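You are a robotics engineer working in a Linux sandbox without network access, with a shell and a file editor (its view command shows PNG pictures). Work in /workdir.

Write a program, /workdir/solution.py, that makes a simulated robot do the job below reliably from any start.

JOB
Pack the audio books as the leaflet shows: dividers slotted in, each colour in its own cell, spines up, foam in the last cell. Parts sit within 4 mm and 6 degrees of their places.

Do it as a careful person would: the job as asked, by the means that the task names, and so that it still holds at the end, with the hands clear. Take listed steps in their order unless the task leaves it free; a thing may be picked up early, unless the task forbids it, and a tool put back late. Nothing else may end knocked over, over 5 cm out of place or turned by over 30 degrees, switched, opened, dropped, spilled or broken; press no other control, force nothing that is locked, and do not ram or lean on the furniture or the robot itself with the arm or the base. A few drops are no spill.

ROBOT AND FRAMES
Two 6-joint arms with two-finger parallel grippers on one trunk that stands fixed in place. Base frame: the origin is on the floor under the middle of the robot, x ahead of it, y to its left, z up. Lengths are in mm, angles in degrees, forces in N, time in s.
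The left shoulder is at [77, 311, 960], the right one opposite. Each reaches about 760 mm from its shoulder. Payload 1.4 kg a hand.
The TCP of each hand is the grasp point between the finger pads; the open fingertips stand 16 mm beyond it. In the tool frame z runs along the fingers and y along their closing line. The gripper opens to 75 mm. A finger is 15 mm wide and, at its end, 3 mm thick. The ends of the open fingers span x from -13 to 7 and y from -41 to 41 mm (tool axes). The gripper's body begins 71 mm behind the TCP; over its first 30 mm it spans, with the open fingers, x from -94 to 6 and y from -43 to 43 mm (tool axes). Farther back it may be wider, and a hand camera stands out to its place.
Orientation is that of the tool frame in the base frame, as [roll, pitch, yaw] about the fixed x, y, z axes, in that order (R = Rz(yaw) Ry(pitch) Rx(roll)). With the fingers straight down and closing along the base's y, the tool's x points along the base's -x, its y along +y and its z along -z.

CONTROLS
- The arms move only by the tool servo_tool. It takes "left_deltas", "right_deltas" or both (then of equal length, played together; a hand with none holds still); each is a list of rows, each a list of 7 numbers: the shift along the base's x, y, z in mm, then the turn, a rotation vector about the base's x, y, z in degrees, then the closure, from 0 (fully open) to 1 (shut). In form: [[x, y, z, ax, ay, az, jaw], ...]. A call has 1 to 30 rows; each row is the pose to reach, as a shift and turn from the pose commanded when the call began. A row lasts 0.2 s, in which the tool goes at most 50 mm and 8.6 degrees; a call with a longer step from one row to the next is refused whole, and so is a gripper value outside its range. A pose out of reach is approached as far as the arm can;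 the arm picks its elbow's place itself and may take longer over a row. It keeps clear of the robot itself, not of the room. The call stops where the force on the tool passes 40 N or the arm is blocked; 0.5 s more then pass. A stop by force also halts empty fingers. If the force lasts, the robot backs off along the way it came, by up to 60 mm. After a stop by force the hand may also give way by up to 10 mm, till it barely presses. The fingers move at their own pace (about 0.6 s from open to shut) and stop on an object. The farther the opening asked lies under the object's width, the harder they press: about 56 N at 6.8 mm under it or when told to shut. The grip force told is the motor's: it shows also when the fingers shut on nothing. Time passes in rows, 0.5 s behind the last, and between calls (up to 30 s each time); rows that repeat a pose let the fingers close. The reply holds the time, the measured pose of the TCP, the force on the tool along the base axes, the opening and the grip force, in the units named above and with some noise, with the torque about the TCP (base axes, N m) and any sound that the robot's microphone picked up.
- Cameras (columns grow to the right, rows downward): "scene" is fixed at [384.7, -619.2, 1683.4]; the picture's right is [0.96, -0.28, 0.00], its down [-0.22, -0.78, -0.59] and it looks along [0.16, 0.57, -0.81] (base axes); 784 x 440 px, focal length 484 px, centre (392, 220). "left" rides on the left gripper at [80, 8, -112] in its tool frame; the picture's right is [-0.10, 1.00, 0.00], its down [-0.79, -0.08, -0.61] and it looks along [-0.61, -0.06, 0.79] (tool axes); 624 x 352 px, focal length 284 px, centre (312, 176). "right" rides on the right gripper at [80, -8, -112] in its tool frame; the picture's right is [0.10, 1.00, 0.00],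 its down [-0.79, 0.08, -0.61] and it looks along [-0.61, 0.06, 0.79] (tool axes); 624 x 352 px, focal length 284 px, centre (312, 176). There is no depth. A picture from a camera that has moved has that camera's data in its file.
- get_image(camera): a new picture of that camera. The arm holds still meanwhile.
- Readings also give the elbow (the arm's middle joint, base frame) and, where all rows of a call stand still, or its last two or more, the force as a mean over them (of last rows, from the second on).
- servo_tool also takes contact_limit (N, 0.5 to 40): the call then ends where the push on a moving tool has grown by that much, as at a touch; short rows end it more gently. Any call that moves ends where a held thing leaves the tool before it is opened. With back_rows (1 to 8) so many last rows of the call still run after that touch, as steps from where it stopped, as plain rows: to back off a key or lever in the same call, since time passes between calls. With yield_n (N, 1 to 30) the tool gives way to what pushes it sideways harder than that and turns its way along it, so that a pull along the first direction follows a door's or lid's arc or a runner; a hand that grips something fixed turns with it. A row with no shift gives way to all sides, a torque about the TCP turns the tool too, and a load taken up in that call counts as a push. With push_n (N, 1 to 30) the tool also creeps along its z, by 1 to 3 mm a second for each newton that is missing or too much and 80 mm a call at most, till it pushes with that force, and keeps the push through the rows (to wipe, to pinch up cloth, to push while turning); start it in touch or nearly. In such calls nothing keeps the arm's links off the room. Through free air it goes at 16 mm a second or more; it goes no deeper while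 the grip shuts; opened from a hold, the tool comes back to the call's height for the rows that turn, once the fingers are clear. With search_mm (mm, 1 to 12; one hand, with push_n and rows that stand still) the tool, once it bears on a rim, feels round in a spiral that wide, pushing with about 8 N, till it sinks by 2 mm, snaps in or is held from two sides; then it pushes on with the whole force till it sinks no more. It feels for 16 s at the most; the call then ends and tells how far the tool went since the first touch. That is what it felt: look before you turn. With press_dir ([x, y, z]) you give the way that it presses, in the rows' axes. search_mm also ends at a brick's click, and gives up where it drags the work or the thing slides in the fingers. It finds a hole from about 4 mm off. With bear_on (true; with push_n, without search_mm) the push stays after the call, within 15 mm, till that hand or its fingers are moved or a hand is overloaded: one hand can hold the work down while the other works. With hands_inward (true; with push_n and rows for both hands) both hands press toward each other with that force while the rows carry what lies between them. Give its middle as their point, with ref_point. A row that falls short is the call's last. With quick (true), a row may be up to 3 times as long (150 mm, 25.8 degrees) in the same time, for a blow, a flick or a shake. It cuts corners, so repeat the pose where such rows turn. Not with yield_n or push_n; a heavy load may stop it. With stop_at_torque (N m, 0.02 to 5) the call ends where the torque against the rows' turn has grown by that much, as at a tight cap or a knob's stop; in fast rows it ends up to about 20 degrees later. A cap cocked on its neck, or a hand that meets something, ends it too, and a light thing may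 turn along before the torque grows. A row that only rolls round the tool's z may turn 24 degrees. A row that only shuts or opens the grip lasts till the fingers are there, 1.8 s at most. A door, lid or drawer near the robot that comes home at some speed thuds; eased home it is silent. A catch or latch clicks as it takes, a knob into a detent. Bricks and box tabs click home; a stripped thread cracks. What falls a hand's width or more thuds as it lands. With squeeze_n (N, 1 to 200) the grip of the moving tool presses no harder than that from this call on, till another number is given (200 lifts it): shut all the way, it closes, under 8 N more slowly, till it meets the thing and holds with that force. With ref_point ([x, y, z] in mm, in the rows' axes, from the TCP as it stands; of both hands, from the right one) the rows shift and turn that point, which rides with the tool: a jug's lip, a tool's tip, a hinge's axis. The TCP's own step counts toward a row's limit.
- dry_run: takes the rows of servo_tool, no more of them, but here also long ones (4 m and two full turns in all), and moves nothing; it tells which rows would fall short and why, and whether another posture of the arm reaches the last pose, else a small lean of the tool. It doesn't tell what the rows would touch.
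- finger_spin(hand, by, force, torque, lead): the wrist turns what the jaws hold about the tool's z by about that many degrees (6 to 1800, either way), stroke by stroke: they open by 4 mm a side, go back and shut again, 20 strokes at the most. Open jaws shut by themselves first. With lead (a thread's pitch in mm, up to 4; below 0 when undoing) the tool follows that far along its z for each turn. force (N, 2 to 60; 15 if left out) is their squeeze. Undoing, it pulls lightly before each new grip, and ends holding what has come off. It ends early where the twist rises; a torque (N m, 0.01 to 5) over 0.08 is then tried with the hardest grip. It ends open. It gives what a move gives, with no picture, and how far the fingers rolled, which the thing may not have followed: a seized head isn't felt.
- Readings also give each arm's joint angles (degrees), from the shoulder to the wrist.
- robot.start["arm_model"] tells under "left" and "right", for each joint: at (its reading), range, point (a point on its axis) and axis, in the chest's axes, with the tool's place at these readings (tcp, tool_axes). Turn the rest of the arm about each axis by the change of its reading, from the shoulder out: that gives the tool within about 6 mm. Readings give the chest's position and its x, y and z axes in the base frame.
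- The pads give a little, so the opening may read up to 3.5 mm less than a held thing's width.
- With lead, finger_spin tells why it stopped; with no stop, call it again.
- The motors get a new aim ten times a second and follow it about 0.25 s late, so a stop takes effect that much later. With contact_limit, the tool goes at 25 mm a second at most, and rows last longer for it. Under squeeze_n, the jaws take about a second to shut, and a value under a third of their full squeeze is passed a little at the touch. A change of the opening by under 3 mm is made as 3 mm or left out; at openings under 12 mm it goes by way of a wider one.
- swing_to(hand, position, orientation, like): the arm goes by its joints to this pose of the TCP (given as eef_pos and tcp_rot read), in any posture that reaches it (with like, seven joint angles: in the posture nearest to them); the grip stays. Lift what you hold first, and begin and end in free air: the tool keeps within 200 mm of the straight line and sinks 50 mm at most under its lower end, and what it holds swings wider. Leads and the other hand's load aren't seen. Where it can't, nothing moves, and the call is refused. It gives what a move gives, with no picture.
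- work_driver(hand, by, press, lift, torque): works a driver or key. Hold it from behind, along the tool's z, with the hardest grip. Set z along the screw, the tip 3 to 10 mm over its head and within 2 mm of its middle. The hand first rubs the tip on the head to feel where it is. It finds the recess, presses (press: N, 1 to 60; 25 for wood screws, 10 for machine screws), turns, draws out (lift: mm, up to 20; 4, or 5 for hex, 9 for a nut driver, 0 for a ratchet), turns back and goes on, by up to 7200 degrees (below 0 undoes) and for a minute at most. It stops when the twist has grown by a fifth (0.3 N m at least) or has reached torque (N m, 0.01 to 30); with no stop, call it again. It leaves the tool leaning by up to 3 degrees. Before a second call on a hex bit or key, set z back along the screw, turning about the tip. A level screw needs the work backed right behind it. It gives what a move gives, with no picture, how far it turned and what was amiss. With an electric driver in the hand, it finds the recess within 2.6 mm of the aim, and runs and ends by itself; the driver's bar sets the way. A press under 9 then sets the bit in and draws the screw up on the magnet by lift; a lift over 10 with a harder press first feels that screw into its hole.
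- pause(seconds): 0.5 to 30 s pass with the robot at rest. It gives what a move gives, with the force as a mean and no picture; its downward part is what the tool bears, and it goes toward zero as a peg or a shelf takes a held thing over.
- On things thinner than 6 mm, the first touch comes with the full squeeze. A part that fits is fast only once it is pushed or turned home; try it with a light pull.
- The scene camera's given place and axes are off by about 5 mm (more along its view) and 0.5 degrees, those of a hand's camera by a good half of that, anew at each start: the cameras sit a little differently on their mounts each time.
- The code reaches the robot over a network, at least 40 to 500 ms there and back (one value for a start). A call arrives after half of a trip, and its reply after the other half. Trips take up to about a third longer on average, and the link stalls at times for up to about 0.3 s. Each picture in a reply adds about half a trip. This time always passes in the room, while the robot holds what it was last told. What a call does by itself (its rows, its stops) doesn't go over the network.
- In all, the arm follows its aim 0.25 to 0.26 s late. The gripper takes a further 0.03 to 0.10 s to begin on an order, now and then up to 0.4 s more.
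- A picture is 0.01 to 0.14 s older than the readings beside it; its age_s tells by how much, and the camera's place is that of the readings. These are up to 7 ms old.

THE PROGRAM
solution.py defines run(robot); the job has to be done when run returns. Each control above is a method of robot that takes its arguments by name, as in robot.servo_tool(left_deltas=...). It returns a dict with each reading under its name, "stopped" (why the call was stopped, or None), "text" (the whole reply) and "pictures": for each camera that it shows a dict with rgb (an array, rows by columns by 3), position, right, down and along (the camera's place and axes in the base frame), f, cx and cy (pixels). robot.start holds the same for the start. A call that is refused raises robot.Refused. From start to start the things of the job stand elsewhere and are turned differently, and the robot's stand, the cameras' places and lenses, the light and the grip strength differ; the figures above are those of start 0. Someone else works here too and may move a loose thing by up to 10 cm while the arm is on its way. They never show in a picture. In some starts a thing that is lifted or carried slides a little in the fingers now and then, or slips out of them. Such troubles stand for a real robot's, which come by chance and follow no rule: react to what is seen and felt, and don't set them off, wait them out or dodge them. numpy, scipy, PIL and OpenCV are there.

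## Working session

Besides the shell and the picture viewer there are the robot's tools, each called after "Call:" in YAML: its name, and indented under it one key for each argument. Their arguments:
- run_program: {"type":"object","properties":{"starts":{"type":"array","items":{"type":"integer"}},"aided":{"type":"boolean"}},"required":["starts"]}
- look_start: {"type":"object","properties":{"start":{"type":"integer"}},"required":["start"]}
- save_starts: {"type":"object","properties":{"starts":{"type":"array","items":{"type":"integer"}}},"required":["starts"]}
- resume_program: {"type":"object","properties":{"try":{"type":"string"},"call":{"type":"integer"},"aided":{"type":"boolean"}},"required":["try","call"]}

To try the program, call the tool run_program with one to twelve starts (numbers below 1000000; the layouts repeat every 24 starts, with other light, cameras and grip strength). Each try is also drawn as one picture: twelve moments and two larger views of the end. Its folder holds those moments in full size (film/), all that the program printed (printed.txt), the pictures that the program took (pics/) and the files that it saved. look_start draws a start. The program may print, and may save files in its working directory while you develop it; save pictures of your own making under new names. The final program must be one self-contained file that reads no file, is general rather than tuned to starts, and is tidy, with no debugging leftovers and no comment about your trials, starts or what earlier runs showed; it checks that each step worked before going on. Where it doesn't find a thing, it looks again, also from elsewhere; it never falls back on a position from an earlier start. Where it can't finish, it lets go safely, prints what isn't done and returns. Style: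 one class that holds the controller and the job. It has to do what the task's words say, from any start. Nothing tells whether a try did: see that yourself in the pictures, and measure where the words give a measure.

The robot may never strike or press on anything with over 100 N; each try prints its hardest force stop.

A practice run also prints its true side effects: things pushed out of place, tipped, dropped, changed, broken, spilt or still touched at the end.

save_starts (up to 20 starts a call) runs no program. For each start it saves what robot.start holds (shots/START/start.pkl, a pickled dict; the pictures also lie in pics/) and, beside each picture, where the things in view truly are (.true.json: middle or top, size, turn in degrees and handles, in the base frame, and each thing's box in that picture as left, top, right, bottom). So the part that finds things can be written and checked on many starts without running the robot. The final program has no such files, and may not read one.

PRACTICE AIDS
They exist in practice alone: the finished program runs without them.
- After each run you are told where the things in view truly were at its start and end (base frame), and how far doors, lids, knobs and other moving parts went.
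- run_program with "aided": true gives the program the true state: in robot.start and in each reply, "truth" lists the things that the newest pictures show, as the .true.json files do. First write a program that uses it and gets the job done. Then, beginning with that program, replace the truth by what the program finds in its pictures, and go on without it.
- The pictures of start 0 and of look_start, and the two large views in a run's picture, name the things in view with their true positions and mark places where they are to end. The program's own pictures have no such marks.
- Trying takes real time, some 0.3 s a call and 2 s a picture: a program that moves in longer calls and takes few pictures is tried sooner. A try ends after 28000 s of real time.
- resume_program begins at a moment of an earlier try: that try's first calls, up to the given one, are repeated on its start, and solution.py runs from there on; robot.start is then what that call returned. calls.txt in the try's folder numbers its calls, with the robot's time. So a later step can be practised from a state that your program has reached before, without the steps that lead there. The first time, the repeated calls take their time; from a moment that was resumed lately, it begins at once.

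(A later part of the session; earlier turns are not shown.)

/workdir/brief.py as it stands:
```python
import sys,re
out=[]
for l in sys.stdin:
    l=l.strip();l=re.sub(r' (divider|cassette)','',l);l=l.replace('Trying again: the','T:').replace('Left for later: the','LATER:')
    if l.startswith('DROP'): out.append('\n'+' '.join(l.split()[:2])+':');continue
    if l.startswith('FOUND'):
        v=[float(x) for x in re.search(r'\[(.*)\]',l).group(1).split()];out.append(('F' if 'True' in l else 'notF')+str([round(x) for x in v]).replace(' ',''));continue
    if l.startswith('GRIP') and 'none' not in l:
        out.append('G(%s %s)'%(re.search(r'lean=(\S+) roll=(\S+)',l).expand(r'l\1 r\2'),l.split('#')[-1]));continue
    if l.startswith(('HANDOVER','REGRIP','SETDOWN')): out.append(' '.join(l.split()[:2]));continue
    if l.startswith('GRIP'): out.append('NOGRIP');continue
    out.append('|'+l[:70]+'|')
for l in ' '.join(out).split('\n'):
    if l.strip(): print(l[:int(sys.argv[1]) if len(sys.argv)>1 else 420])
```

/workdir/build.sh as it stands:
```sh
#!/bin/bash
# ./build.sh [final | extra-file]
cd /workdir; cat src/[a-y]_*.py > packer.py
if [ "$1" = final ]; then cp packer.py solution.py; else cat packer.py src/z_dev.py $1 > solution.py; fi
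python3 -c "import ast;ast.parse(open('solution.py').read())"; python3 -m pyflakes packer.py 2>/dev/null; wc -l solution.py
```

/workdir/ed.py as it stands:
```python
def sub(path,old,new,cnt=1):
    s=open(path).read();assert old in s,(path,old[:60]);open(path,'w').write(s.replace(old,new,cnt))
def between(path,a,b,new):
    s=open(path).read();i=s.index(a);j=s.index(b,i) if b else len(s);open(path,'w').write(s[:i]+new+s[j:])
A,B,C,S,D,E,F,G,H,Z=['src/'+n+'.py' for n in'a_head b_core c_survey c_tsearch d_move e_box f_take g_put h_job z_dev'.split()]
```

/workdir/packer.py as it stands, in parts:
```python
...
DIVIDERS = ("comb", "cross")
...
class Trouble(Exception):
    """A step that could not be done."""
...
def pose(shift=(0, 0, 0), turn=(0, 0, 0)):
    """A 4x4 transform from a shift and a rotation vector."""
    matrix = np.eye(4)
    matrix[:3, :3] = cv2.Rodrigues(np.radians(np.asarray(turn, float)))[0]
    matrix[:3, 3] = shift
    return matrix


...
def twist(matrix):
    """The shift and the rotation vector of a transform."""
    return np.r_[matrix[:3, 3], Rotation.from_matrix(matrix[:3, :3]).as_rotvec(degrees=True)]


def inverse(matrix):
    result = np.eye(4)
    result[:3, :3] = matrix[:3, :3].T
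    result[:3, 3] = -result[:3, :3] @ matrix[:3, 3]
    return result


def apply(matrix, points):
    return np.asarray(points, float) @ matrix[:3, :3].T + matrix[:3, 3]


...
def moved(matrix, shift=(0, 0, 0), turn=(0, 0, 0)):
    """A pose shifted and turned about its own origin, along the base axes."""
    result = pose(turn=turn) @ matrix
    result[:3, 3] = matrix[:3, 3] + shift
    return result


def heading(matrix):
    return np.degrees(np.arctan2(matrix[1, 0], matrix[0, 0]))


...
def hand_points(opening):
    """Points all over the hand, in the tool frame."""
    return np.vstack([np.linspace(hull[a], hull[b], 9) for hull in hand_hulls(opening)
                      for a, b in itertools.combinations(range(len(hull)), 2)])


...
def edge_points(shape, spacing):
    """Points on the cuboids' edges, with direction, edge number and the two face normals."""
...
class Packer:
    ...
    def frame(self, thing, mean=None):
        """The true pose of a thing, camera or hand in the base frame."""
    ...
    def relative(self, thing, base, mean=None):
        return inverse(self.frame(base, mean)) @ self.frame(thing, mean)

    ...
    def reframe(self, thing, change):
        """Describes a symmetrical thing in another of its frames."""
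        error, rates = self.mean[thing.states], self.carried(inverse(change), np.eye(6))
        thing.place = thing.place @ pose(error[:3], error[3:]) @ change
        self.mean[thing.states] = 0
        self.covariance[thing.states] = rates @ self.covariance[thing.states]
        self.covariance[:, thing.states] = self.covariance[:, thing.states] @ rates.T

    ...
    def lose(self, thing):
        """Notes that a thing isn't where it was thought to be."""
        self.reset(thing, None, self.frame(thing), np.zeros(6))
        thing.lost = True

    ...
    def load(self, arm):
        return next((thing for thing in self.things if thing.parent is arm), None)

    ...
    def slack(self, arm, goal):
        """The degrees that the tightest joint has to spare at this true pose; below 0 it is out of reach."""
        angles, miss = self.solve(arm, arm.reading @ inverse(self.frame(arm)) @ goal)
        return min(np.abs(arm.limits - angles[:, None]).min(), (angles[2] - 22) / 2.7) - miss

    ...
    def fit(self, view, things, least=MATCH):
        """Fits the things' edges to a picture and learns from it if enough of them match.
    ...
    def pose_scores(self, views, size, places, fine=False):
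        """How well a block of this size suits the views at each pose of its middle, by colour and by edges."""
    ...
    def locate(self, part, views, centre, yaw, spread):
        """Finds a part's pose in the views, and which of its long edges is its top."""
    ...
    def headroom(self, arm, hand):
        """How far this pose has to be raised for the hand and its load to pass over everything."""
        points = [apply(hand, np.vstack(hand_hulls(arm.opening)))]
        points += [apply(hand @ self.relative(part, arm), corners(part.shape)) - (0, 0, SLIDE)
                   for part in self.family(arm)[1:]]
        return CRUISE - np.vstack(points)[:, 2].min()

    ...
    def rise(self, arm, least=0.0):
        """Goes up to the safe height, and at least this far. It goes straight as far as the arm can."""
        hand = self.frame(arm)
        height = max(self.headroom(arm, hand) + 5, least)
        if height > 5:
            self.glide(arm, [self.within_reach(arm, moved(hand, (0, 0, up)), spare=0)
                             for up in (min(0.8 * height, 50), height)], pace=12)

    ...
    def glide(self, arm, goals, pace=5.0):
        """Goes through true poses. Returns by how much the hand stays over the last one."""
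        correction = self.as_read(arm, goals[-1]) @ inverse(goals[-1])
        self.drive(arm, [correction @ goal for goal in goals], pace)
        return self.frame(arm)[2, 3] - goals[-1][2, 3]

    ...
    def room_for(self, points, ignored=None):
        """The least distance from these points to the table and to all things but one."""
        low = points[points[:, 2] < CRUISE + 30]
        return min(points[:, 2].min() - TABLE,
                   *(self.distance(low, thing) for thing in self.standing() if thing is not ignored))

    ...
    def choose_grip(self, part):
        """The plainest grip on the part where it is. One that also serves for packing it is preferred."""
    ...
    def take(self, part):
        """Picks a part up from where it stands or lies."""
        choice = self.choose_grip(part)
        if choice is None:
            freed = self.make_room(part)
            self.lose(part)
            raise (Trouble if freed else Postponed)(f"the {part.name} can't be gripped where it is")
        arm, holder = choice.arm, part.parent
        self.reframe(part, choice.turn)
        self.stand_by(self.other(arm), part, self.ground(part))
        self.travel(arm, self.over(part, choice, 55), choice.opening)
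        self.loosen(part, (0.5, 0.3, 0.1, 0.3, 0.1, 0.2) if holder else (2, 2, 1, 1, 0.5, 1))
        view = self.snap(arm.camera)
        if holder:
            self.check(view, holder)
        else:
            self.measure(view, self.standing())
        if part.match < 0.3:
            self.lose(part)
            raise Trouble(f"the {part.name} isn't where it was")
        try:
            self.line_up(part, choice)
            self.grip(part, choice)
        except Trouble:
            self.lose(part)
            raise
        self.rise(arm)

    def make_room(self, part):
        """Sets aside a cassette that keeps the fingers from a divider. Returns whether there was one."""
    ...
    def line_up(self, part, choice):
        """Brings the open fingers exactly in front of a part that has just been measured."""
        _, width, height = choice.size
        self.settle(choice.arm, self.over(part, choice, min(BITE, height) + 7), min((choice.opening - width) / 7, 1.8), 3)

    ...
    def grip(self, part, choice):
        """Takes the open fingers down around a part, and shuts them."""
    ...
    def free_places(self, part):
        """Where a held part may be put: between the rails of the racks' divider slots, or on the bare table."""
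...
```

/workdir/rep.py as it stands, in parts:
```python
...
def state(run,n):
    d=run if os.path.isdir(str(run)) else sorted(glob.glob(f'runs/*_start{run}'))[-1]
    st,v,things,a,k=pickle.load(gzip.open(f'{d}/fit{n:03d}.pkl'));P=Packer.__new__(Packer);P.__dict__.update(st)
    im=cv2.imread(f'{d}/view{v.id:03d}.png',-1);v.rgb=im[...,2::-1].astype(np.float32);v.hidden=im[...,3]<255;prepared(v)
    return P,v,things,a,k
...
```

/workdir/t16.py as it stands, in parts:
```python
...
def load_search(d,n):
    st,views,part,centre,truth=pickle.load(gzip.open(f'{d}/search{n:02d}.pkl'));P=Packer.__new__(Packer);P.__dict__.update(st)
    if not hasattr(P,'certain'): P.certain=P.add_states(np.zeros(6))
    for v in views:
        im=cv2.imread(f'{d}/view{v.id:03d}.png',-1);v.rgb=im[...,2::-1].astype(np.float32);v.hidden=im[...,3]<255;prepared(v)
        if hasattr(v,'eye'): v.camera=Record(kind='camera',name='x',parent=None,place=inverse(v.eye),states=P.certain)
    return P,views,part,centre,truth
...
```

```bash
cd /workdir && cut -c1-260 runs/029_start221/log.txt; python3 -c "
import cv2,numpy as np
d='runs/029_start221/'
cv2.imwrite('v/m.png',np.hstack([cv2.imread(d+n+'.png') for n in ('a','b5')]))"
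```

```text
a [434.2, 442.4, 791.7] [-170.2, 5.5, -174.2] [0.2, -0.1, 3.9] [0.37, -0.33, -0.15] 2.2 [('casse', None, None), ('comb ', None, None), ('cross', None, None), ('cross', None, None)]
b0 [433.6, 442.4, 792.4] [-170.3, 5.3, -174.2] [-0.9, -0.8, -0.5] [0.35, -0.19, -0.1] 2.2 [('casse', None, None), ('comb ', None, None), ('cross', None, None), ('cross', None, None)]
b1 [432.6, 442.8, 793.3] [-170.5, 5.0, -174.3] [-1.0, -0.8, -6.8] [0.26, -0.13, -0.05] 2.2 [('casse', None, None), ('comb ', None, None), ('cross', None, None), ('cross', None, None)]
b2 [429.4, 442.0, 799.4] [-170.7, 3.4, -174.0] [1.1, -0.5, -7.7] [0.25, -0.02, 0.01] 2.2 [('casse', None, None), ('comb ', None, None), ('cross', None, None), ('cross', None, None)]
b3 [425.0, 442.6, 807.8] [-171.3, 2.2, -174.0] [0.2, 0.9, -9.1] [0.28, 0.1, 0.01] 2.2 [('casse', None, None), ('comb ', None, None), ('cross', None, None), ('cross', None, None)]
b4 [421.2, 444.3, 818.3] [-172.0, 0.9, -174.0] [-0.1, 1.2, -9.1] [0.53, 0.28, 0.01] 2.2 [('casse', None, None), ('comb ', None, None), ('cross', None, None), ('cross', None, None)]
b5 [419.3, 446.6, 826.9] [-172.6, 0.1, -174.0] [0.4, 0.0, -9.9] [0.55, 0.37, -0.04] 2.3 [('casse', None, None), ('comb ', None, None), ('cross', None, None), ('cross', None, None)]
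```

View /workdir/v/m.png

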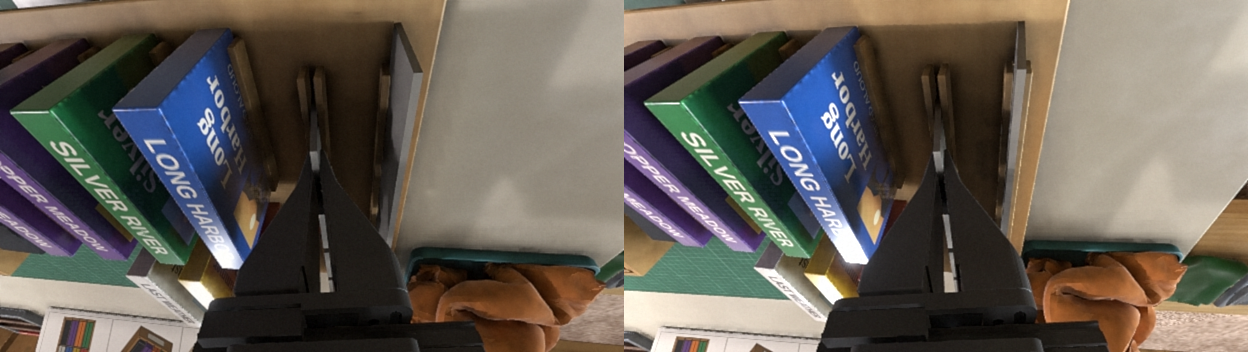

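```bash
cd /workdir && export OMP_NUM_THREADS=1 OPENBLAS_NUM_THREADS=1; sed -n 1,22p rep.py | cut -c1-200
```

```text
from offl import *
import types,gzip,os
g={};exec(compile(open('packer.py').read(),'packer','exec'),g);globals().update(g)
m=types.ModuleType('packer_rec');sys.modules['packer_rec']=m;m.Record=Record
def state(run,n):
    d=run if os.path.isdir(str(run)) else sorted(glob.glob(f'runs/*_start{run}'))[-1]
    st,v,things,a,k=pickle.load(gzip.open(f'{d}/fit{n:03d}.pkl'));P=Packer.__new__(Packer);P.__dict__.update(st)
    im=cv2.imread(f'{d}/view{v.id:03d}.png',-1);v.rgb=im[...,2::-1].astype(np.float32);v.hidden=im[...,3]<255;prepared(v)
    return P,v,things,a,k
def mont(ims,cols=2,w=780,out='v/m.png'):
    ims=[cv2.resize(i,(w,int(w*0.563)),interpolation=cv2.INTER_AREA) for i in ims]
    while len(ims)%cols: ims.append(ims[0]*0)
    cv2.imwrite(out,np.vstack([np.hstack(ims[i:i+cols]) for i in range(0,len(ims),cols)]))
if __name__=='__main__':
    ims=[]
    for n in sys.argv[2:]:
        P,v,things,a,k=state(sys.argv[1],int(n));print(n,round(P.fit(v,things,0.0),2));ims.append(draw(g,P,v,things))
    mont(ims,min(2,len(ims)))
```

```bash
cd /workdir && export OMP_NUM_THREADS=1 OPENBLAS_NUM_THREADS=1; cat > t19.py <<'EOF'
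from rep import *
import re
np.set_printoptions(precision=1,suppress=True,linewidth=200)
out=[]
for d in sys.argv[1:]:
    L=open(d+'/log.txt').read().split('\n')
    for i,l in enumerate(L):
        if l.startswith('GRIP') and 'divider' in l and 'none' not in l:
            nxt=[x for x in L[i+1:i+14]]
            c=[j for j,x in enumerate(nxt) if x.startswith('   closed')]
            if not c: continue
            f=[x for x in L[i+c[0]:] if x.startswith('      fit')][:1];f0=[x for x in nxt[:c[0]] if x.startswith('      fit')]
            if not f0: continue
            P,v,things,a,k=state(d,int(f0[-1].split()[1]));P.fit(v,things,*a,**k)
            arm=v.camera.parent;part=min([p for p in P.parts if p.kind in DIVIDERS],key=lambda p:abs(P.frame(p)[1,3]-P.frame(arm)[1,3]))
            print(d[5:],part.kind,twist(P.relative(part,part.parent)),round(part.match,2),np.sqrt(np.diag(P.covariance)[part.states]),nxt[c[0]+1][:60])
EOF
python3 t19.py runs/028_start221 runs/027_start210 runs/027_start211 runs/026_start206 | cut -c1-170
```

```text
028_start221 comb [-0.3 66.   6.1 -7.6 -0.  -0. ] 0.65 [0.3 0.2 0.1 0.2 0.1 0.1]    glide [-53.4 430.   99.7] [113.1 428.1  86.8] #66
027_start210 comb [-0.3 64.1  6.  -1.4 -0.   0.1] 0.56 [0.3 0.1 0.1 0.2 0.1 0.1]    glide [-58.9 388.6 125. ] [108.1 389.9 125.8] #52
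027_start210 cross [  0.1 106.7   6.1  -3.7  -0.1  -0.4] 0.33 [0.5 0.2 0.1 0.2 0.1 0.1]    glide [-93.9 430.  125.3] [141.1 432.1 126.2] #76
027_start210 cross [  0.8 -66.6   6.1   2.6  -0.    0.1] 0.68 [0.4 0.2 0.1 0.2 0.1 0.1]    glide [ -82.8 -330.1  122.6] [ 152.2 -327.5  123. ] #101
027_start210 cross [   0.9 -106.4    6.1    2.5   -0.     0.1] 0.66 [0.4 0.2 0.1 0.3 0.1 0.1]    glide [ -84.6 -371.7  123.4] [ 150.4 -369.4  125. ] #127
027_start211 comb [ 0.6 66.3  6.1 -3.2  0.   0.3] 0.51 [0.2 0.1 0.1 0.2 0.1 0.1]    glide [-42.6 423.7 124.3] [124.4 419.6 125.7] #50
027_start211 cross [ -0.2 107.    6.1  -2.2  -0.1   0.1] 0.54 [0.2 0.1 0.1 0.2 0.1 0.1]    glide [-80.3 464.2 123.7] [154.6 458.8 124.7] #75
027_start211 cross [ -0.6 -65.1   6.    0.3   0.    0.1] 0.59 [0.5 0.2 0.1 0.2 0.1 0.1]    glide [-100.5 -299.9  123.7] [ 134.5 -305.6  124.2] #100
027_start211 cross [   1.  -105.6    6.     3.4   -0.     0.1] 0.72 [0.4 0.1 0.1 0.2 0.1 0.1]    glide [ -99.  -338.2  123.1] [ 136.  -343.3  125.8] #125
026_start206 comb [ 1.2 65.   6.  -0.3  0.   0.2] 0.54 [0.3 0.1 0.1 0.2 0.1 0.1] DROP comb divider [389.6, 394.2, 858.9]
026_start206 comb [ 4.3 65.7  6.4 -3.6 -0.2 -0.1] 0.73 [0.3 0.1 0.2 0.1 0.1 0.1]    glide [-45.7 389.4 123.3] [121.3 384.3 124.3] #85
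026_start206 cross [ -0.2 106.8   6.2  -2.9  -0.2   0. ] 0.66 [0.2 0.1 0.1 0.2 0.1 0.1]    glide [-85.  430.2 122.2] [149.9 425.7 124.2] #111
026_start206 cross [  1.3  97.7   8.7 -16.    0.   -0. ] 0.57 [0.3 0.3 0.3 0.3 0.2 0.1]    glide [-94.4 443.8 106.7] [140.  437.8  92.1] #128
026_start206 cross [ -0.1 -66.2   6.1   2.9  -0.1   0. ] 0.83 [0.2 0.1 0.1 0.2 0.1 0. ] DROP cross divider [376.9, -334.2, 861.4]
026_start206 cross [  1.9 -66.2   6.7  -2.2  -0.2   0. ] 0.81 [0.3 0.1 0.3 0.2 0.2 0. ]    glide [ -89.5 -319.5  123.4] [ 145.4 -319.4  126. ] #231
026_start206 cross [  -0.2 -106.2    6.2    3.1   -0.     0.1] 0.73 [0.2 0.1 0.1 0.2 0.1 0. ] DROP cross divider [381.8, -375.4, 887.1]
026_start206 cross [   2.3 -106.     6.9    5.7   -0.3    0. ] 0.73 [0.2 0.2 0.3 0.2 0.2 0. ]    glide [ -89.8 -357.4  123.5] [ 145.2 -355.9  124.3] #272
```

```bash
cd /workdir && cat > e1.py <<'EOF'
from ed import *
sub(F,'''        try:
            self.line_up(part, choice)
            self.grip(part, choice)
        except Trouble:
            self.lose(part)
            raise
        self.rise(arm)
''','''        lean = np.degrees(np.arcsin(self.frame(part)[2, 1]))
        if part.kind in DIVIDERS and abs(lean) < 11 and choice.opening > 20 and not choice.lean:
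            # The fingers right a divider that leans in its slot: held slanting, it jams between the rails.
            self.reframe(part, pose((0, 0, 7), (-lean, 0, 0)) @ pose((0, 0, -7)))
        try:
            self.line_up(part, choice)
            self.grip(part, choice)
            self.lift(part, holder)
        except Trouble:
            if not part.lost:
                self.lose(part)
            raise

    def lift(self, part, holder):
        """Lifts a gripped part. If the hand stays too low, the part is stuck in its holder, and is put back."""
        arm, start = part.parent, self.frame(part.parent)
        self.rise(arm)
        if part.kind in DIVIDERS and holder and self.headroom(arm, self.frame(arm)) > 18:
            self.glide(arm, [start])
            self.lose(holder)
            raise Trouble(f"the {part.name} is stuck in the {holder.name}")
''')
sub(F,'''            if not part.lost:
                self.lose(part)
            raise

    def lift''','''            self.lose(part)
            raise

    def lift''')
EOF
python3 e1.py; ./build.sh; grep -v "^      " runs/028_start220/log.txt | grep -A8 "^DROP" | cut -c1-150; echo; grep -v "^      try" runs/028_start216/log.txt | grep -A24 "^DROP" | sed -n '27,52p' | cut -c1-110; sed -n 1,30p t17.py | cut -c1-220
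```

```text
2144 solution.py
DROP cross divider [369.4, -75.9, 906.6]
Trying again: the cross divider slipped out of the fingers
SEARCH 1 cross divider [442.2 -73.2 866.2]
FOUND True cross divider [ 459.  -133.1  746.9   -4.9    0.1    0.6] m=0.62
GRIP cross divider right at=[105.5   0.   47.4] tilt=20 lean=0 roll=0 open=11 serves=False cost=238 #109
   closed 1.9
   glide [ -90.7 -160.9  121.4] [ 144.3 -165.   120.2] #119
Trying again: there is no room to set the cross divider down
Trying again: there is no room to set the cross divider down

DROP cross divider [393.7, -232.8, 902.4]
Trying again: the cross divider slipped out of the fingers
      fit 111 view 46 right rackx21 m=0.55 z=3.8
      fit 112 view 47 right rackx21 m=0.42 z=3.4
      fit 113 view 48 right rackx21 m=0.53 z=4.4
SEARCH 3 cross divider [ 456.6 -236.4  863.8]
      fit 114 view 46 right crossx1 m=0.38 z=1.7
      fit 115 view 47 right crossx1 m=0.44 z=1.1
      fit 116 view 48 right crossx1 m=0.20 z=0.8
FOUND False cross divider [ 440.4 -307.   757.1   -6.2    1.7    0.2] m=0.20
      fit 117 view 49 right rackx21 m=0.53 z=2.4
      fit 118 view 50 right rackx21 m=0.42 z=2.2
      fit 119 view 51 right rackx21 m=0.53 z=2.9
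SEARCH 4 cross divider [ 456.6 -236.4  863.8]
      fit 120 view 49 right crossx1 m=0.52 z=0.7
      fit 121 view 50 right crossx1 m=0.46 z=1.2
      fit 122 view 51 right crossx1 m=0.00 z=0.0
FOUND False cross divider [ 436.6 -308.1  758.9   -6.4    1.     0.2] m=0.00
      fit 123 view 52 left rackx21 m=0.69 z=3.8
      fit 124 view 53 left rackx21 m=0.74 z=1.6
      fit 125 view 54 left rackx21 m=0.73 z=4.0
SEARCH 5 cross divider [442.9 325.2  -0.4]
      fit 126 view 52 left crossx1 m=0.22 z=0.4
      fit 127 view 53 left crossx1 m=0.67 z=1.4
      fit 128 view 54 left crossx1 m=0.54 z=0.8
from t16 import *
from multiprocessing import Pool
def one(a):
    d,n=a;P,views,part,centre,truth=load_search(d,n);t=time.time();part.lost=True
    if os.environ.get('NEG'):
        centre=centre+np.array([0,(-1 if centre[1]>0 else 1)*150,0])*0
        yaw=heading(P.frame(part));ok=P.locate(part,views,centre,yaw,45)
        q=P.add_part(part.kind,None,(0,0,0),np.zeros(6));q.colour=part.colour;q.name='NEG'+part.name;q.lost=True;part.lost=False;part=q
        ok=P.locate(part,views,centre,yaw,80)
    else: ok=P.locate(part,views,centre,heading(P.frame(part)),45)
    M=P.frame(part);size=np.array(SIZES[part.kind]);mid=M@pose((0,0,size[2]/2))
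    flip=mid@pose(turn=(180,0,0))@pose((0,0,-size[2]/2))
    s=f"{d[5:8]}_{d[14:]:2} {n:2} {part.name[:6]:6} {ok!s:5} {np.round(mid[:3,3])} up {M[2,2]:.2f} sc {P.pose_scores(views,size,mid[None],True)[0]:.0f} {np.round([P.fit(v,[part],9) for v in views],2)} mk {P.marks_seen(pa
    r=np.hstack([show(P,v,part) for v in views][:3]+[show(P,views[-1],part,True)]);cv2.putText(r,f'{d[-2:]}:{n}',(2,14),0,.5,(255,255,255),2)
    return s,r
if __name__=='__main__':
    jobs=[]
    for spec in sys.argv[2:]:
        d,ns=spec.split(':');d='runs/'+d
        jobs+=[(d,n) for n in (map(int,ns.split(',')) if ns else range(1,len(glob.glob(d+'/search*'))+1))]
    out=Pool(2).map(one,jobs,1);rows=[r for s,r in out];print('\n'.join(s for s,r in out))
    if len(rows)%2: rows.append(rows[0]*0)
    cv2.imwrite(sys.argv[1],np.vstack([np.hstack(rows[i:i+2]) for i in range(0,len(rows),2)]))
```

```bash
cd /workdir && export OMP_NUM_THREADS=1 OPENBLAS_NUM_THREADS=1; cat t16.py | cut -c1-200; grep -E "^(DROP|SEARCH|FOUND)" runs/028_start217/log.txt | grep -A2 ^DROP | cut -c1-90 | grep -v '^--'; python3 t17.py v/m.png 028_start216:1,3,4,5 028_start218:1,3 | cut -c1-150
```

```text
from rep import *
def load_search(d,n):
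    st,views,part,centre,truth=pickle.load(gzip.open(f'{d}/search{n:02d}.pkl'));P=Packer.__new__(Packer);P.__dict__.update(st)
    if not hasattr(P,'certain'): P.certain=P.add_states(np.zeros(6))
    for v in views:
        im=cv2.imread(f'{d}/view{v.id:03d}.png',-1);v.rgb=im[...,2::-1].astype(np.float32);v.hidden=im[...,3]<255;prepared(v)
        if hasattr(v,'eye'): v.camera=Record(kind='camera',name='x',parent=None,place=inverse(v.eye),states=P.certain)
    return P,views,part,centre,truth
def show(P,v,part,tint=False):
    size=np.array(SIZES[part.kind]);c=project(v,apply(P.relative(part,v.camera),(0,0,size[2]/2)))
    im=cv2.resize(v.rgb.astype(np.uint8)[...,::-1],None,fx=2,fy=2,interpolation=cv2.INTER_CUBIC)
    if tint: im=cv2.resize(np.dstack([np.clip(v.tint*(v.depth>0)*170+85,0,255).astype(np.uint8)]*3),None,fx=2,fy=2)
    C=corners(part.shape);px=(project(v,apply(P.relative(part,v.camera),C))+.5)*2
    for a in range(8):
        for b in range(a):
            if np.sum(C[a]!=C[b])==1: cv2.line(im,tuple(px[a].astype(int)),tuple(px[b].astype(int)),(0,0,255) if min(C[a,2],C[b,2])>1 else (0,255,255),2)
    x=int(np.clip(c[0]*2-220,0,im.shape[1]-440));y=int(np.clip(c[1]*2-200,0,im.shape[0]-400))
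    return cv2.resize(im[y:y+400,x:x+440],(198,180),interpolation=cv2.INTER_AREA)
if __name__=='__main__':
    rows=[]
    for spec in sys.argv[2:]:
        d,ns=spec.split(':');d='runs/'+d
        for n in (map(int,ns.split(',')) if ns else range(1,len(glob.glob(d+'/search*'))+1)):
            P,views,part,centre,truth=load_search(d,n);t=time.time();part.lost=True
            ok=P.locate(part,views,centre,heading(P.frame(part)),45);M=P.frame(part);size=np.array(SIZES[part.kind]);mid=M@pose((0,0,size[2]/2))
            flip=mid@pose(turn=(180,0,0))@pose((0,0,-size[2]/2))
            print(d[5:],n,part.name[:6],ok,np.round(mid[:3,3]),'up %.2f'%M[2,2],'score %.0f'%P.pose_scores(views,size,mid[None],True)[0],np.array([P.fit(v,[part],9) for v in views]),'marks %.2f %.2f'%
            r=np.hstack([show(P,v,part) for v in views]+[show(P,views[2],part,True)]);cv2.putText(r,f'{d[-2:]}:{n}',(2,14),0,.5,(255,255,255),2);rows.append(r)
    if len(rows)%2: rows.append(rows[0]*0)
    cv2.imwrite(sys.argv[1],np.vstack([np.hstack(rows[i:i+2]) for i in range(0,len(rows),2)]))
DROP cross divider [445.5, 299.7, 903.8]
SEARCH 1 cross divider [502.1 295.8 855.6]
FOUND True cross divider [497.4 363.3 749.5  14.7   0.9  -0.5] m=0.24
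DROP blue cassette [411.5, 217.4, 927.9]
SEARCH 2 blue cassette [400.8 219.1 856.7]
FOUND False blue cassette [411.1 280.4 784.9 -22.5  -5.   -0.1] m=0.19
DROP cross divider [442.4, -162.1, 910.4]
SEARCH 6 cross divider [ 500.5 -169.3  866.4]
FOUND False cross divider [ 482.  -279.2  834.7  145.7    0.8   -1.4] m=0.42
DROP cross divider [409.9, 211.8, 893.6]
SEARCH 46 cross divider [438.  211.5 875. ]
FOUND True cross divider [452.7 179.9 742.8  13.3   0.3  -0.1] m=0.22
DROP green cassette [368.2, 129.6, 926.4]
SEARCH 57 green cassette [385.4 149.9 856.5]
FOUND True green cassette [411.4 190.7 749.1  92.6   3.7   4.9] m=0.65
028_216  1 cross  True  [454. 364. 771.] up 0.94 sc 381 [0.78 0.63 0.26] mk 0.7 0.5 6s
028_216  3 cross  False [ 441. -304.  781.] up 0.99 sc 292 [0.58 0.44 0.2 ] mk 0.3 0.0 6s
028_216  4 cross  False [ 437. -305.  783.] up 0.99 sc 304 [0.39 0.46 0.01] mk 0.3 0.1 6s
028_216  5 cross  True  [441. 309. 808.] up 0.96 sc 102 [0.49 0.72 0.39] mk 1.1 1.0 6s
028_218  1 cross  True  [494. 351. 783.] up 0.99 sc 116 [0.71 0.47 0.29] mk 0.0 0.3 6s
028_218  3 cross  False [495. 318. 784.] up 0.91 sc 179 [0.38 0.37 0.24] mk 0.0 0.2 6s
```

View /workdir/v/m.png

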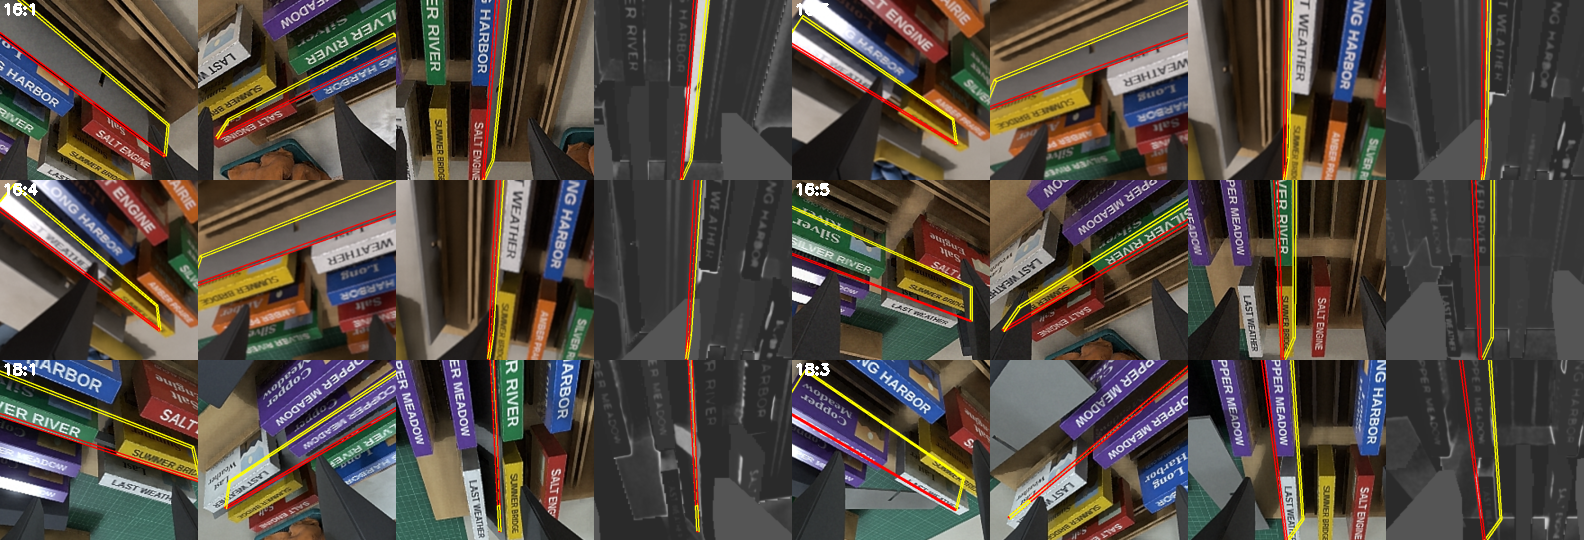

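```bash
cd /workdir && export OMP_NUM_THREADS=1 OPENBLAS_NUM_THREADS=1; grep -E 'DROP|Not packed|Stopping|Left for|HANDOVER|REGRIP|SETDOWN|Trying|packed|Error|stopped in|FOUND|False|lean=-?[1-9]|roll=-?[1-9]|GRIP.*none' runs/028_start218/log.txt | grep -v slipped | python3 brief.py 1000 | sed -n '3p;8p' | cut -c330-; python3 t17.py v/m.png 028_start217:2,3,6,7,46,47 | cut -c1-100;python3 - <<'EOF'
import sys;sys.argv=['x']
from t16 import *
np.set_printoptions(precision=0,suppress=True)
for n in (2,6,46):
    P,views,part,centre,truth=load_search('runs/028_start217',n)
    print(n,[(t['name'][:5],t['middle_mm'] if 'middle_mm' in t else list(t.values())[1]) for t in truth if 'cross' in t['name'] or n==2 and 'boxed' in t['name']][:9])
EOF
```

```text
05) |T: fingers missed the cross| F[546,269,788,86,20,-16] G(l0 r-90 220) HANDOVER cross notF[526,128,763,-24,1,0] notF[713,145,751,-34,-50,87] notF[672,267,777,86,24,-28] notF[398,-512,752,-59,-10,6] notF[535,180,771,21,6,-5] F[950,429,763,-81,-22,46] NOGRIP |LATER: yellow can't be gripped where it is| 
| F[380,160,741,-7,3,-1] |T: fingers missed the purple| F[395,176,750,70,-70,-68] G(l0 r-90 813) HANDOVER purple |T: left hand can't go where it should| |T: left hand can't go where it should| |T: left hand can't go where it should| |LATER: left hand can't go where it should| F[788,82,750,87,-27,-27] NOGRIP |LATER: white can't be gripped where it is| |T: left hand can't go where it should| |T: left hand can't go where it should| |T: left hand can't go where it should| |LATER: left hand can't go where it should| F[789,82,749,87,-27,-27] NOGRIP |LATER: white can't be gripped where it is| |Stopping: a step of the leaflet can't be finished| |Not packed: white, yellow
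028_217  2 blue c False [408. 294. 817.] up 0.92 sc 237 [0.52 0.44 0.19] mk 1.0 0.8 5s
028_217  3 blue c True  [403. 291. 811.] up 0.90 sc 248 [0.6  0.48 0.26] mk 0.4 0.8 5s
028_217  6 cross  False [ 482. -293.  815.] up -0.83 sc -172 [0.35 0.23 0.41] mk 0.8 0.2 5s
028_217  7 cross  True  [455. -83. 775.] up 0.97 sc 156 [0.42 0.52 0.35] mk 0.4 0.1 6s
028_217 46 cross  True  [453. 174. 766.] up 0.97 sc 145 [0.42 0.53 0.22] mk 0.2 0.4 5s
028_217 47 cross  False [487. 186. 770.] up 0.96 sc 256 [0.29 0.26 0.38] mk 0.3 0.3 5s
2 [('cross', [507.0, 361.0, 769.0]), ('cross', [495.0, -332.0, 770.0]), ('cross', [495.0, -372.0, 770.0]), ('boxed', [429.0, -205.0, 781.0]), ('boxed', [561.0, 345.0, 781.0]), ('boxed', [561.0, -285.0, 781.0]), ('boxed', [561.0, 305.0, 781.0]), ('boxed', [429.0, -245.0, 781.0]), ('boxed', [416.0, 292.0, 792.0])]
6 [('cross', [455.0, 50.0, 773.0]), ('cross', [504.0, -219.0, 770.0]), ('cross', [495.0, -373.0, 770.0])]
46 [('cross', [455.0, 50.0, 773.0]), ('cross', [505.0, -217.0, 770.0]), ('cross', [457.0, 8.0, 773.0])]
```

View /workdir/v/m.png

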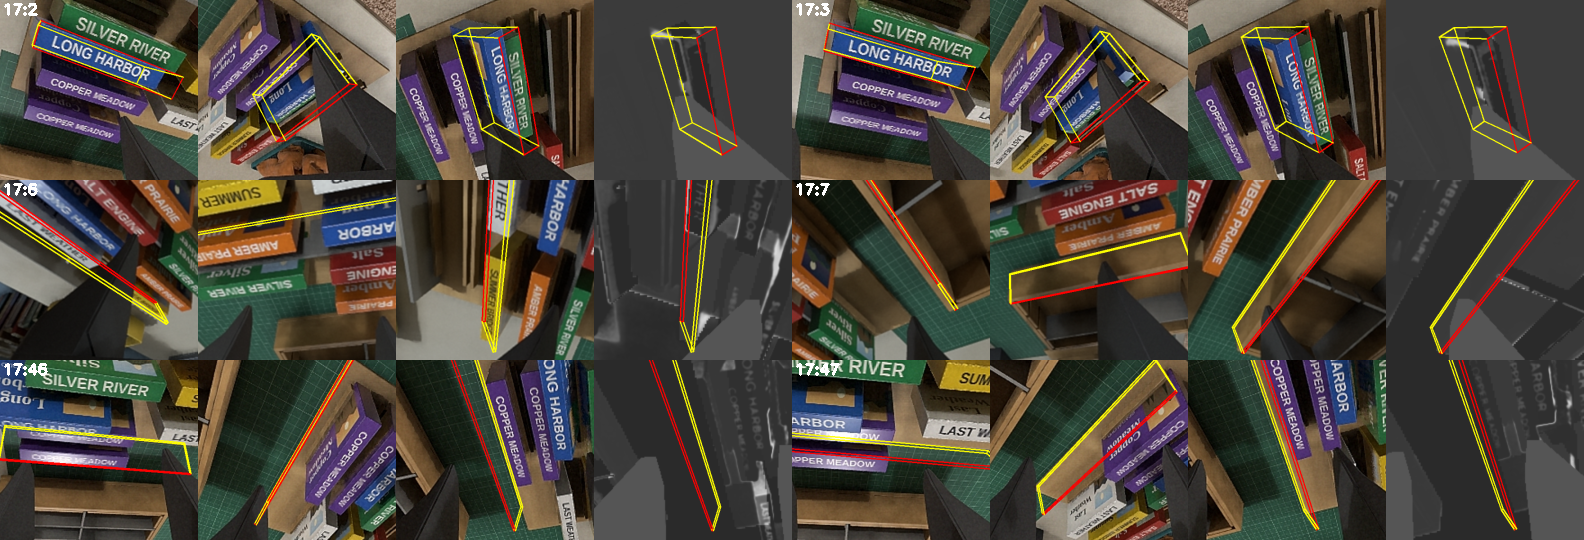

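```bash
cd /workdir && export OMP_NUM_THREADS=1 OPENBLAS_NUM_THREADS=1; grep -v "^      " runs/028_start218/log.txt | grep -B3 -A7 "^HANDOVER purple" | tail -12 | cut -c1-170; cat > t20.py <<'EOF'
from rep import *
np.set_printoptions(precision=1,suppress=True,linewidth=200)
d='runs/028_start220';n=max(int(f[-7:-4]) for f in glob.glob(d+'/fit*'))
P,v,things,a,k=state(d,n);P.fit(v,things);part=[p for p in P.parts if p.kind=='cross' and abs(P.frame(p)[1,3]+133)<20][0]
c=P.choose_grip(part);P.reframe(part,c.turn);arm=c.arm;part.grip=c;hand=P.frame(part)@c.hand;print(twist(P.frame(part)),twist(hand))
part.parent,part.place=arm,inverse(c.hand);P.mean[part.states]=0
grip=c.hand;points=np.vstack([apply(grip, hand_points(23)), edge_points(part.shape, 5).point])
for pl in P.free_places(part)[-6:]: print(twist(pl),P.slack(arm,moved(pl@grip,(0,0,60))),P.room_for(apply(pl,points)+(0,0,5)))
EOF
python3 t20.py
```

```text
--
   closed 69.8
   glide [-54.  207.4 130.3] [-53.   98.4 130.8] #822
   closed 16.3
HANDOVER purple cassette right at=[-34.    0.   69.2] tilt=33 lean=0 roll=0 open=36 serves=True cost=33 #839
   seen [-110.2  -10.1  108.3] [ -2.1  -9.8 122.4] in hand [-34.2  -0.1  70.3  -0.1 146.8  -0.1] #844
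   settle [-107.   -10.8   83.6] [  1.  -11.   98.6] #846
   glide [-109.7  -14.    42.7] [ -1.7 -14.5  57.5] #847
   seen [-109.1  -14.3   42.5] [ -1.  -14.5  57. ] in hand [-34.5  -0.2  70.4   0.1 146.8   0. ] #849
   glide [-113.1  -12.1   34.2] [ -4.1 -12.8  35.2] #850
   seen [-113.2  -12.    34.4] [ -4.2 -12.   35.6] in hand [-34.5  -0.3  70.6   0.3 146.9   0. ] #852
   glide [-111.9  -13.    29. ] [ -2.9 -13.1  29. ] #853
[ 459.  -133.4  746.9   -5.5    0.     0.6] [ 564.5 -127.8  793.7   -2.9  144.9   -6.7]
[599.5 171.  740.    0.    0.    0. ] -204.6072185052628 5.0
[609.5 171.  740.    0.    0.    0. ] -212.47826163149273 5.0
[619.5 171.  740.    0.    0.    0. ] -220.50180624357986 5.0
[629.5 171.  740.    0.    0.    0. ] -228.63680368954175 5.0
[445.2 462.5 745.9  -0.    0.    0.1] -325.67200103274195 4.999999994901714
[ 446.9 -303.7  746.2    0.     0.     0.1] 26.653120296475326 2.564024552602291
```

```bash
cd /workdir && export OMP_NUM_THREADS=1 OPENBLAS_NUM_THREADS=1; cat > t21.py <<'EOF'
from t16 import *
from multiprocessing import Pool
def one(a):
    d,n=a;P,views,part,centre,truth=load_search(d,n);part.lost=True
    if not truth: return None
    near=centre[2]>100
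    ok=P.locate(part,views,centre,heading(P.frame(part)),45 if near else 85)
    size=np.array(SIZES[part.kind]);mid=P.frame(part)@pose((0,0,size[2]/2))
    key={'cassette':'boxed','foam':'foam','comb':'comb','cross':'cross'}[part.kind]
    T=[np.array(list(t.values())[1],float) for t in truth if key in t['name']]
    known=[(P.frame(p)@(0,0,size[2]/2,1))[:3] for p in P.parts if p is not part and p.kind==part.kind and not p.lost]
    T=[t for t in T if not known or min(np.linalg.norm(t-k) for k in known)>17]
    err=min((mid[:3,3]-t for t in T),key=np.linalg.norm) if T else np.full(3,999.)
    there=bool(T) and min(np.linalg.norm((t-centre)[:2]) for t in T)<150
    tot=P.pose_scores(views,size,mid[None],True)[0]
    for v in views: v.novel=[0*x for x in v.novel]
    col=P.pose_scores(views,size,mid[None],True)[0]
    return dict(id=f'{d[5:8]}_{d[14:]}:{n}',kind=part.kind,ok=ok,err=err,there=there,near=near,tot=tot,col=col,m=np.nansum([P.fit(v,[part],9) for v in views]))
if __name__=='__main__':
    jobs=[]
    for d in sorted(sum((glob.glob(f'runs/{r}_start*') for r in sys.argv[1:]),[])):
        ns=list(range(1,len(glob.glob(d+'/search*'))+1))
        jobs+=[(d,n) for n in (ns if len(ns)<25 else ns[:9]+ns[9::3])]
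    out=[o for o in Pool(2).map(one,jobs,1) if o];pickle.dump(out,open('/tmp/t21.pkl','wb'))
EOF
cat > t22.py <<'EOF'
import pickle,numpy as np
out=pickle.load(open('/tmp/t21.pkl','rb'))
for div in (True,False):
    R=[o for o in out if (o['kind'] in('comb','cross'))==div]
    good=lambda o:np.abs(o['err'][:2]).max()<22 and abs(o['err'][2])<22
    f=lambda o:f"{o['col']:.0f}/{o['tot']-o['col']:.0f}/{o['m']:.1f}"+('' if o['ok']==good(o) else '!')
    print('DIV' if div else 'CAS');G=sorted([o for o in R if good(o)],key=lambda o:o['col'])
    print(' right',len(G),' '.join(f(o)+(f"z{o['err'][2]:.0f}" if abs(o['err'][2])>6 else '') for o in G[:22]))
    W=sorted([o for o in R if not good(o)],key=lambda o:-o['col'])
    print(' wrong',len(W),' '.join(f(o) for o in W[:22]))
    print(' missed',' '.join(o['id'] for o in W if o['there']))
EOF
time python3 t21.py 026 028; python3 t22.py
```

```text
DIV
 right 36 -92/214/1.6 -73/349/2.0 -58/362/0.8!z13 -57/349/1.2!z11 -51/460/2.3 -46/497/2.1 -44/406/2.3 -36/337/1.5 -36/490/2.6 -33/424/2.5 -32/503/2.2 -25/522/1.9 -25/486/2.5 -22/289/1.5 -22/404/2.7 -9/548/2.4 8/340/2.1 23/248/1.7 34/434/2.1 46/348/2.4 57/259/2.2 73/308/1.7
 wrong 39 -10/189/1.0 -14/131/1.5! -17/209/1.4! -21/124/1.0 -25/175/0.9! -27/72/1.2! -30/311/1.2! -31/208/1.2! -35/250/1.0 -35/379/1.6! -36/216/0.9 -40/266/0.9 -41/81/0.8 -52/179/0.8 -56/237/1.3! -58/265/1.3! -60/234/1.0 -62/293/0.9 -64/219/0.9 -68/209/1.3! -77/218/1.1! -81/117/1.2!
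 missed 028_218:3 028_218:1 028_217:8 028_218:9 028_218:5 028_218:7 028_218:8 028_217:9 028_218:10 028_217:7 028_217:16 028_218:4 028_217:6
CAS
 right 6 -148/373/1.7 -140/389/1.8 -136/312/2.3 -24/236/2.4 -10/129/0.5! 117/225/2.6
 wrong 6 36/201/1.1 29/219/1.3! 10/33/1.1 -44/273/1.7! -49/160/1.4! -97/46/1.5
 missed 028_218:13 028_218:19
real	4m12.485s
user	7m54.154s
sys	0m14.310s
```

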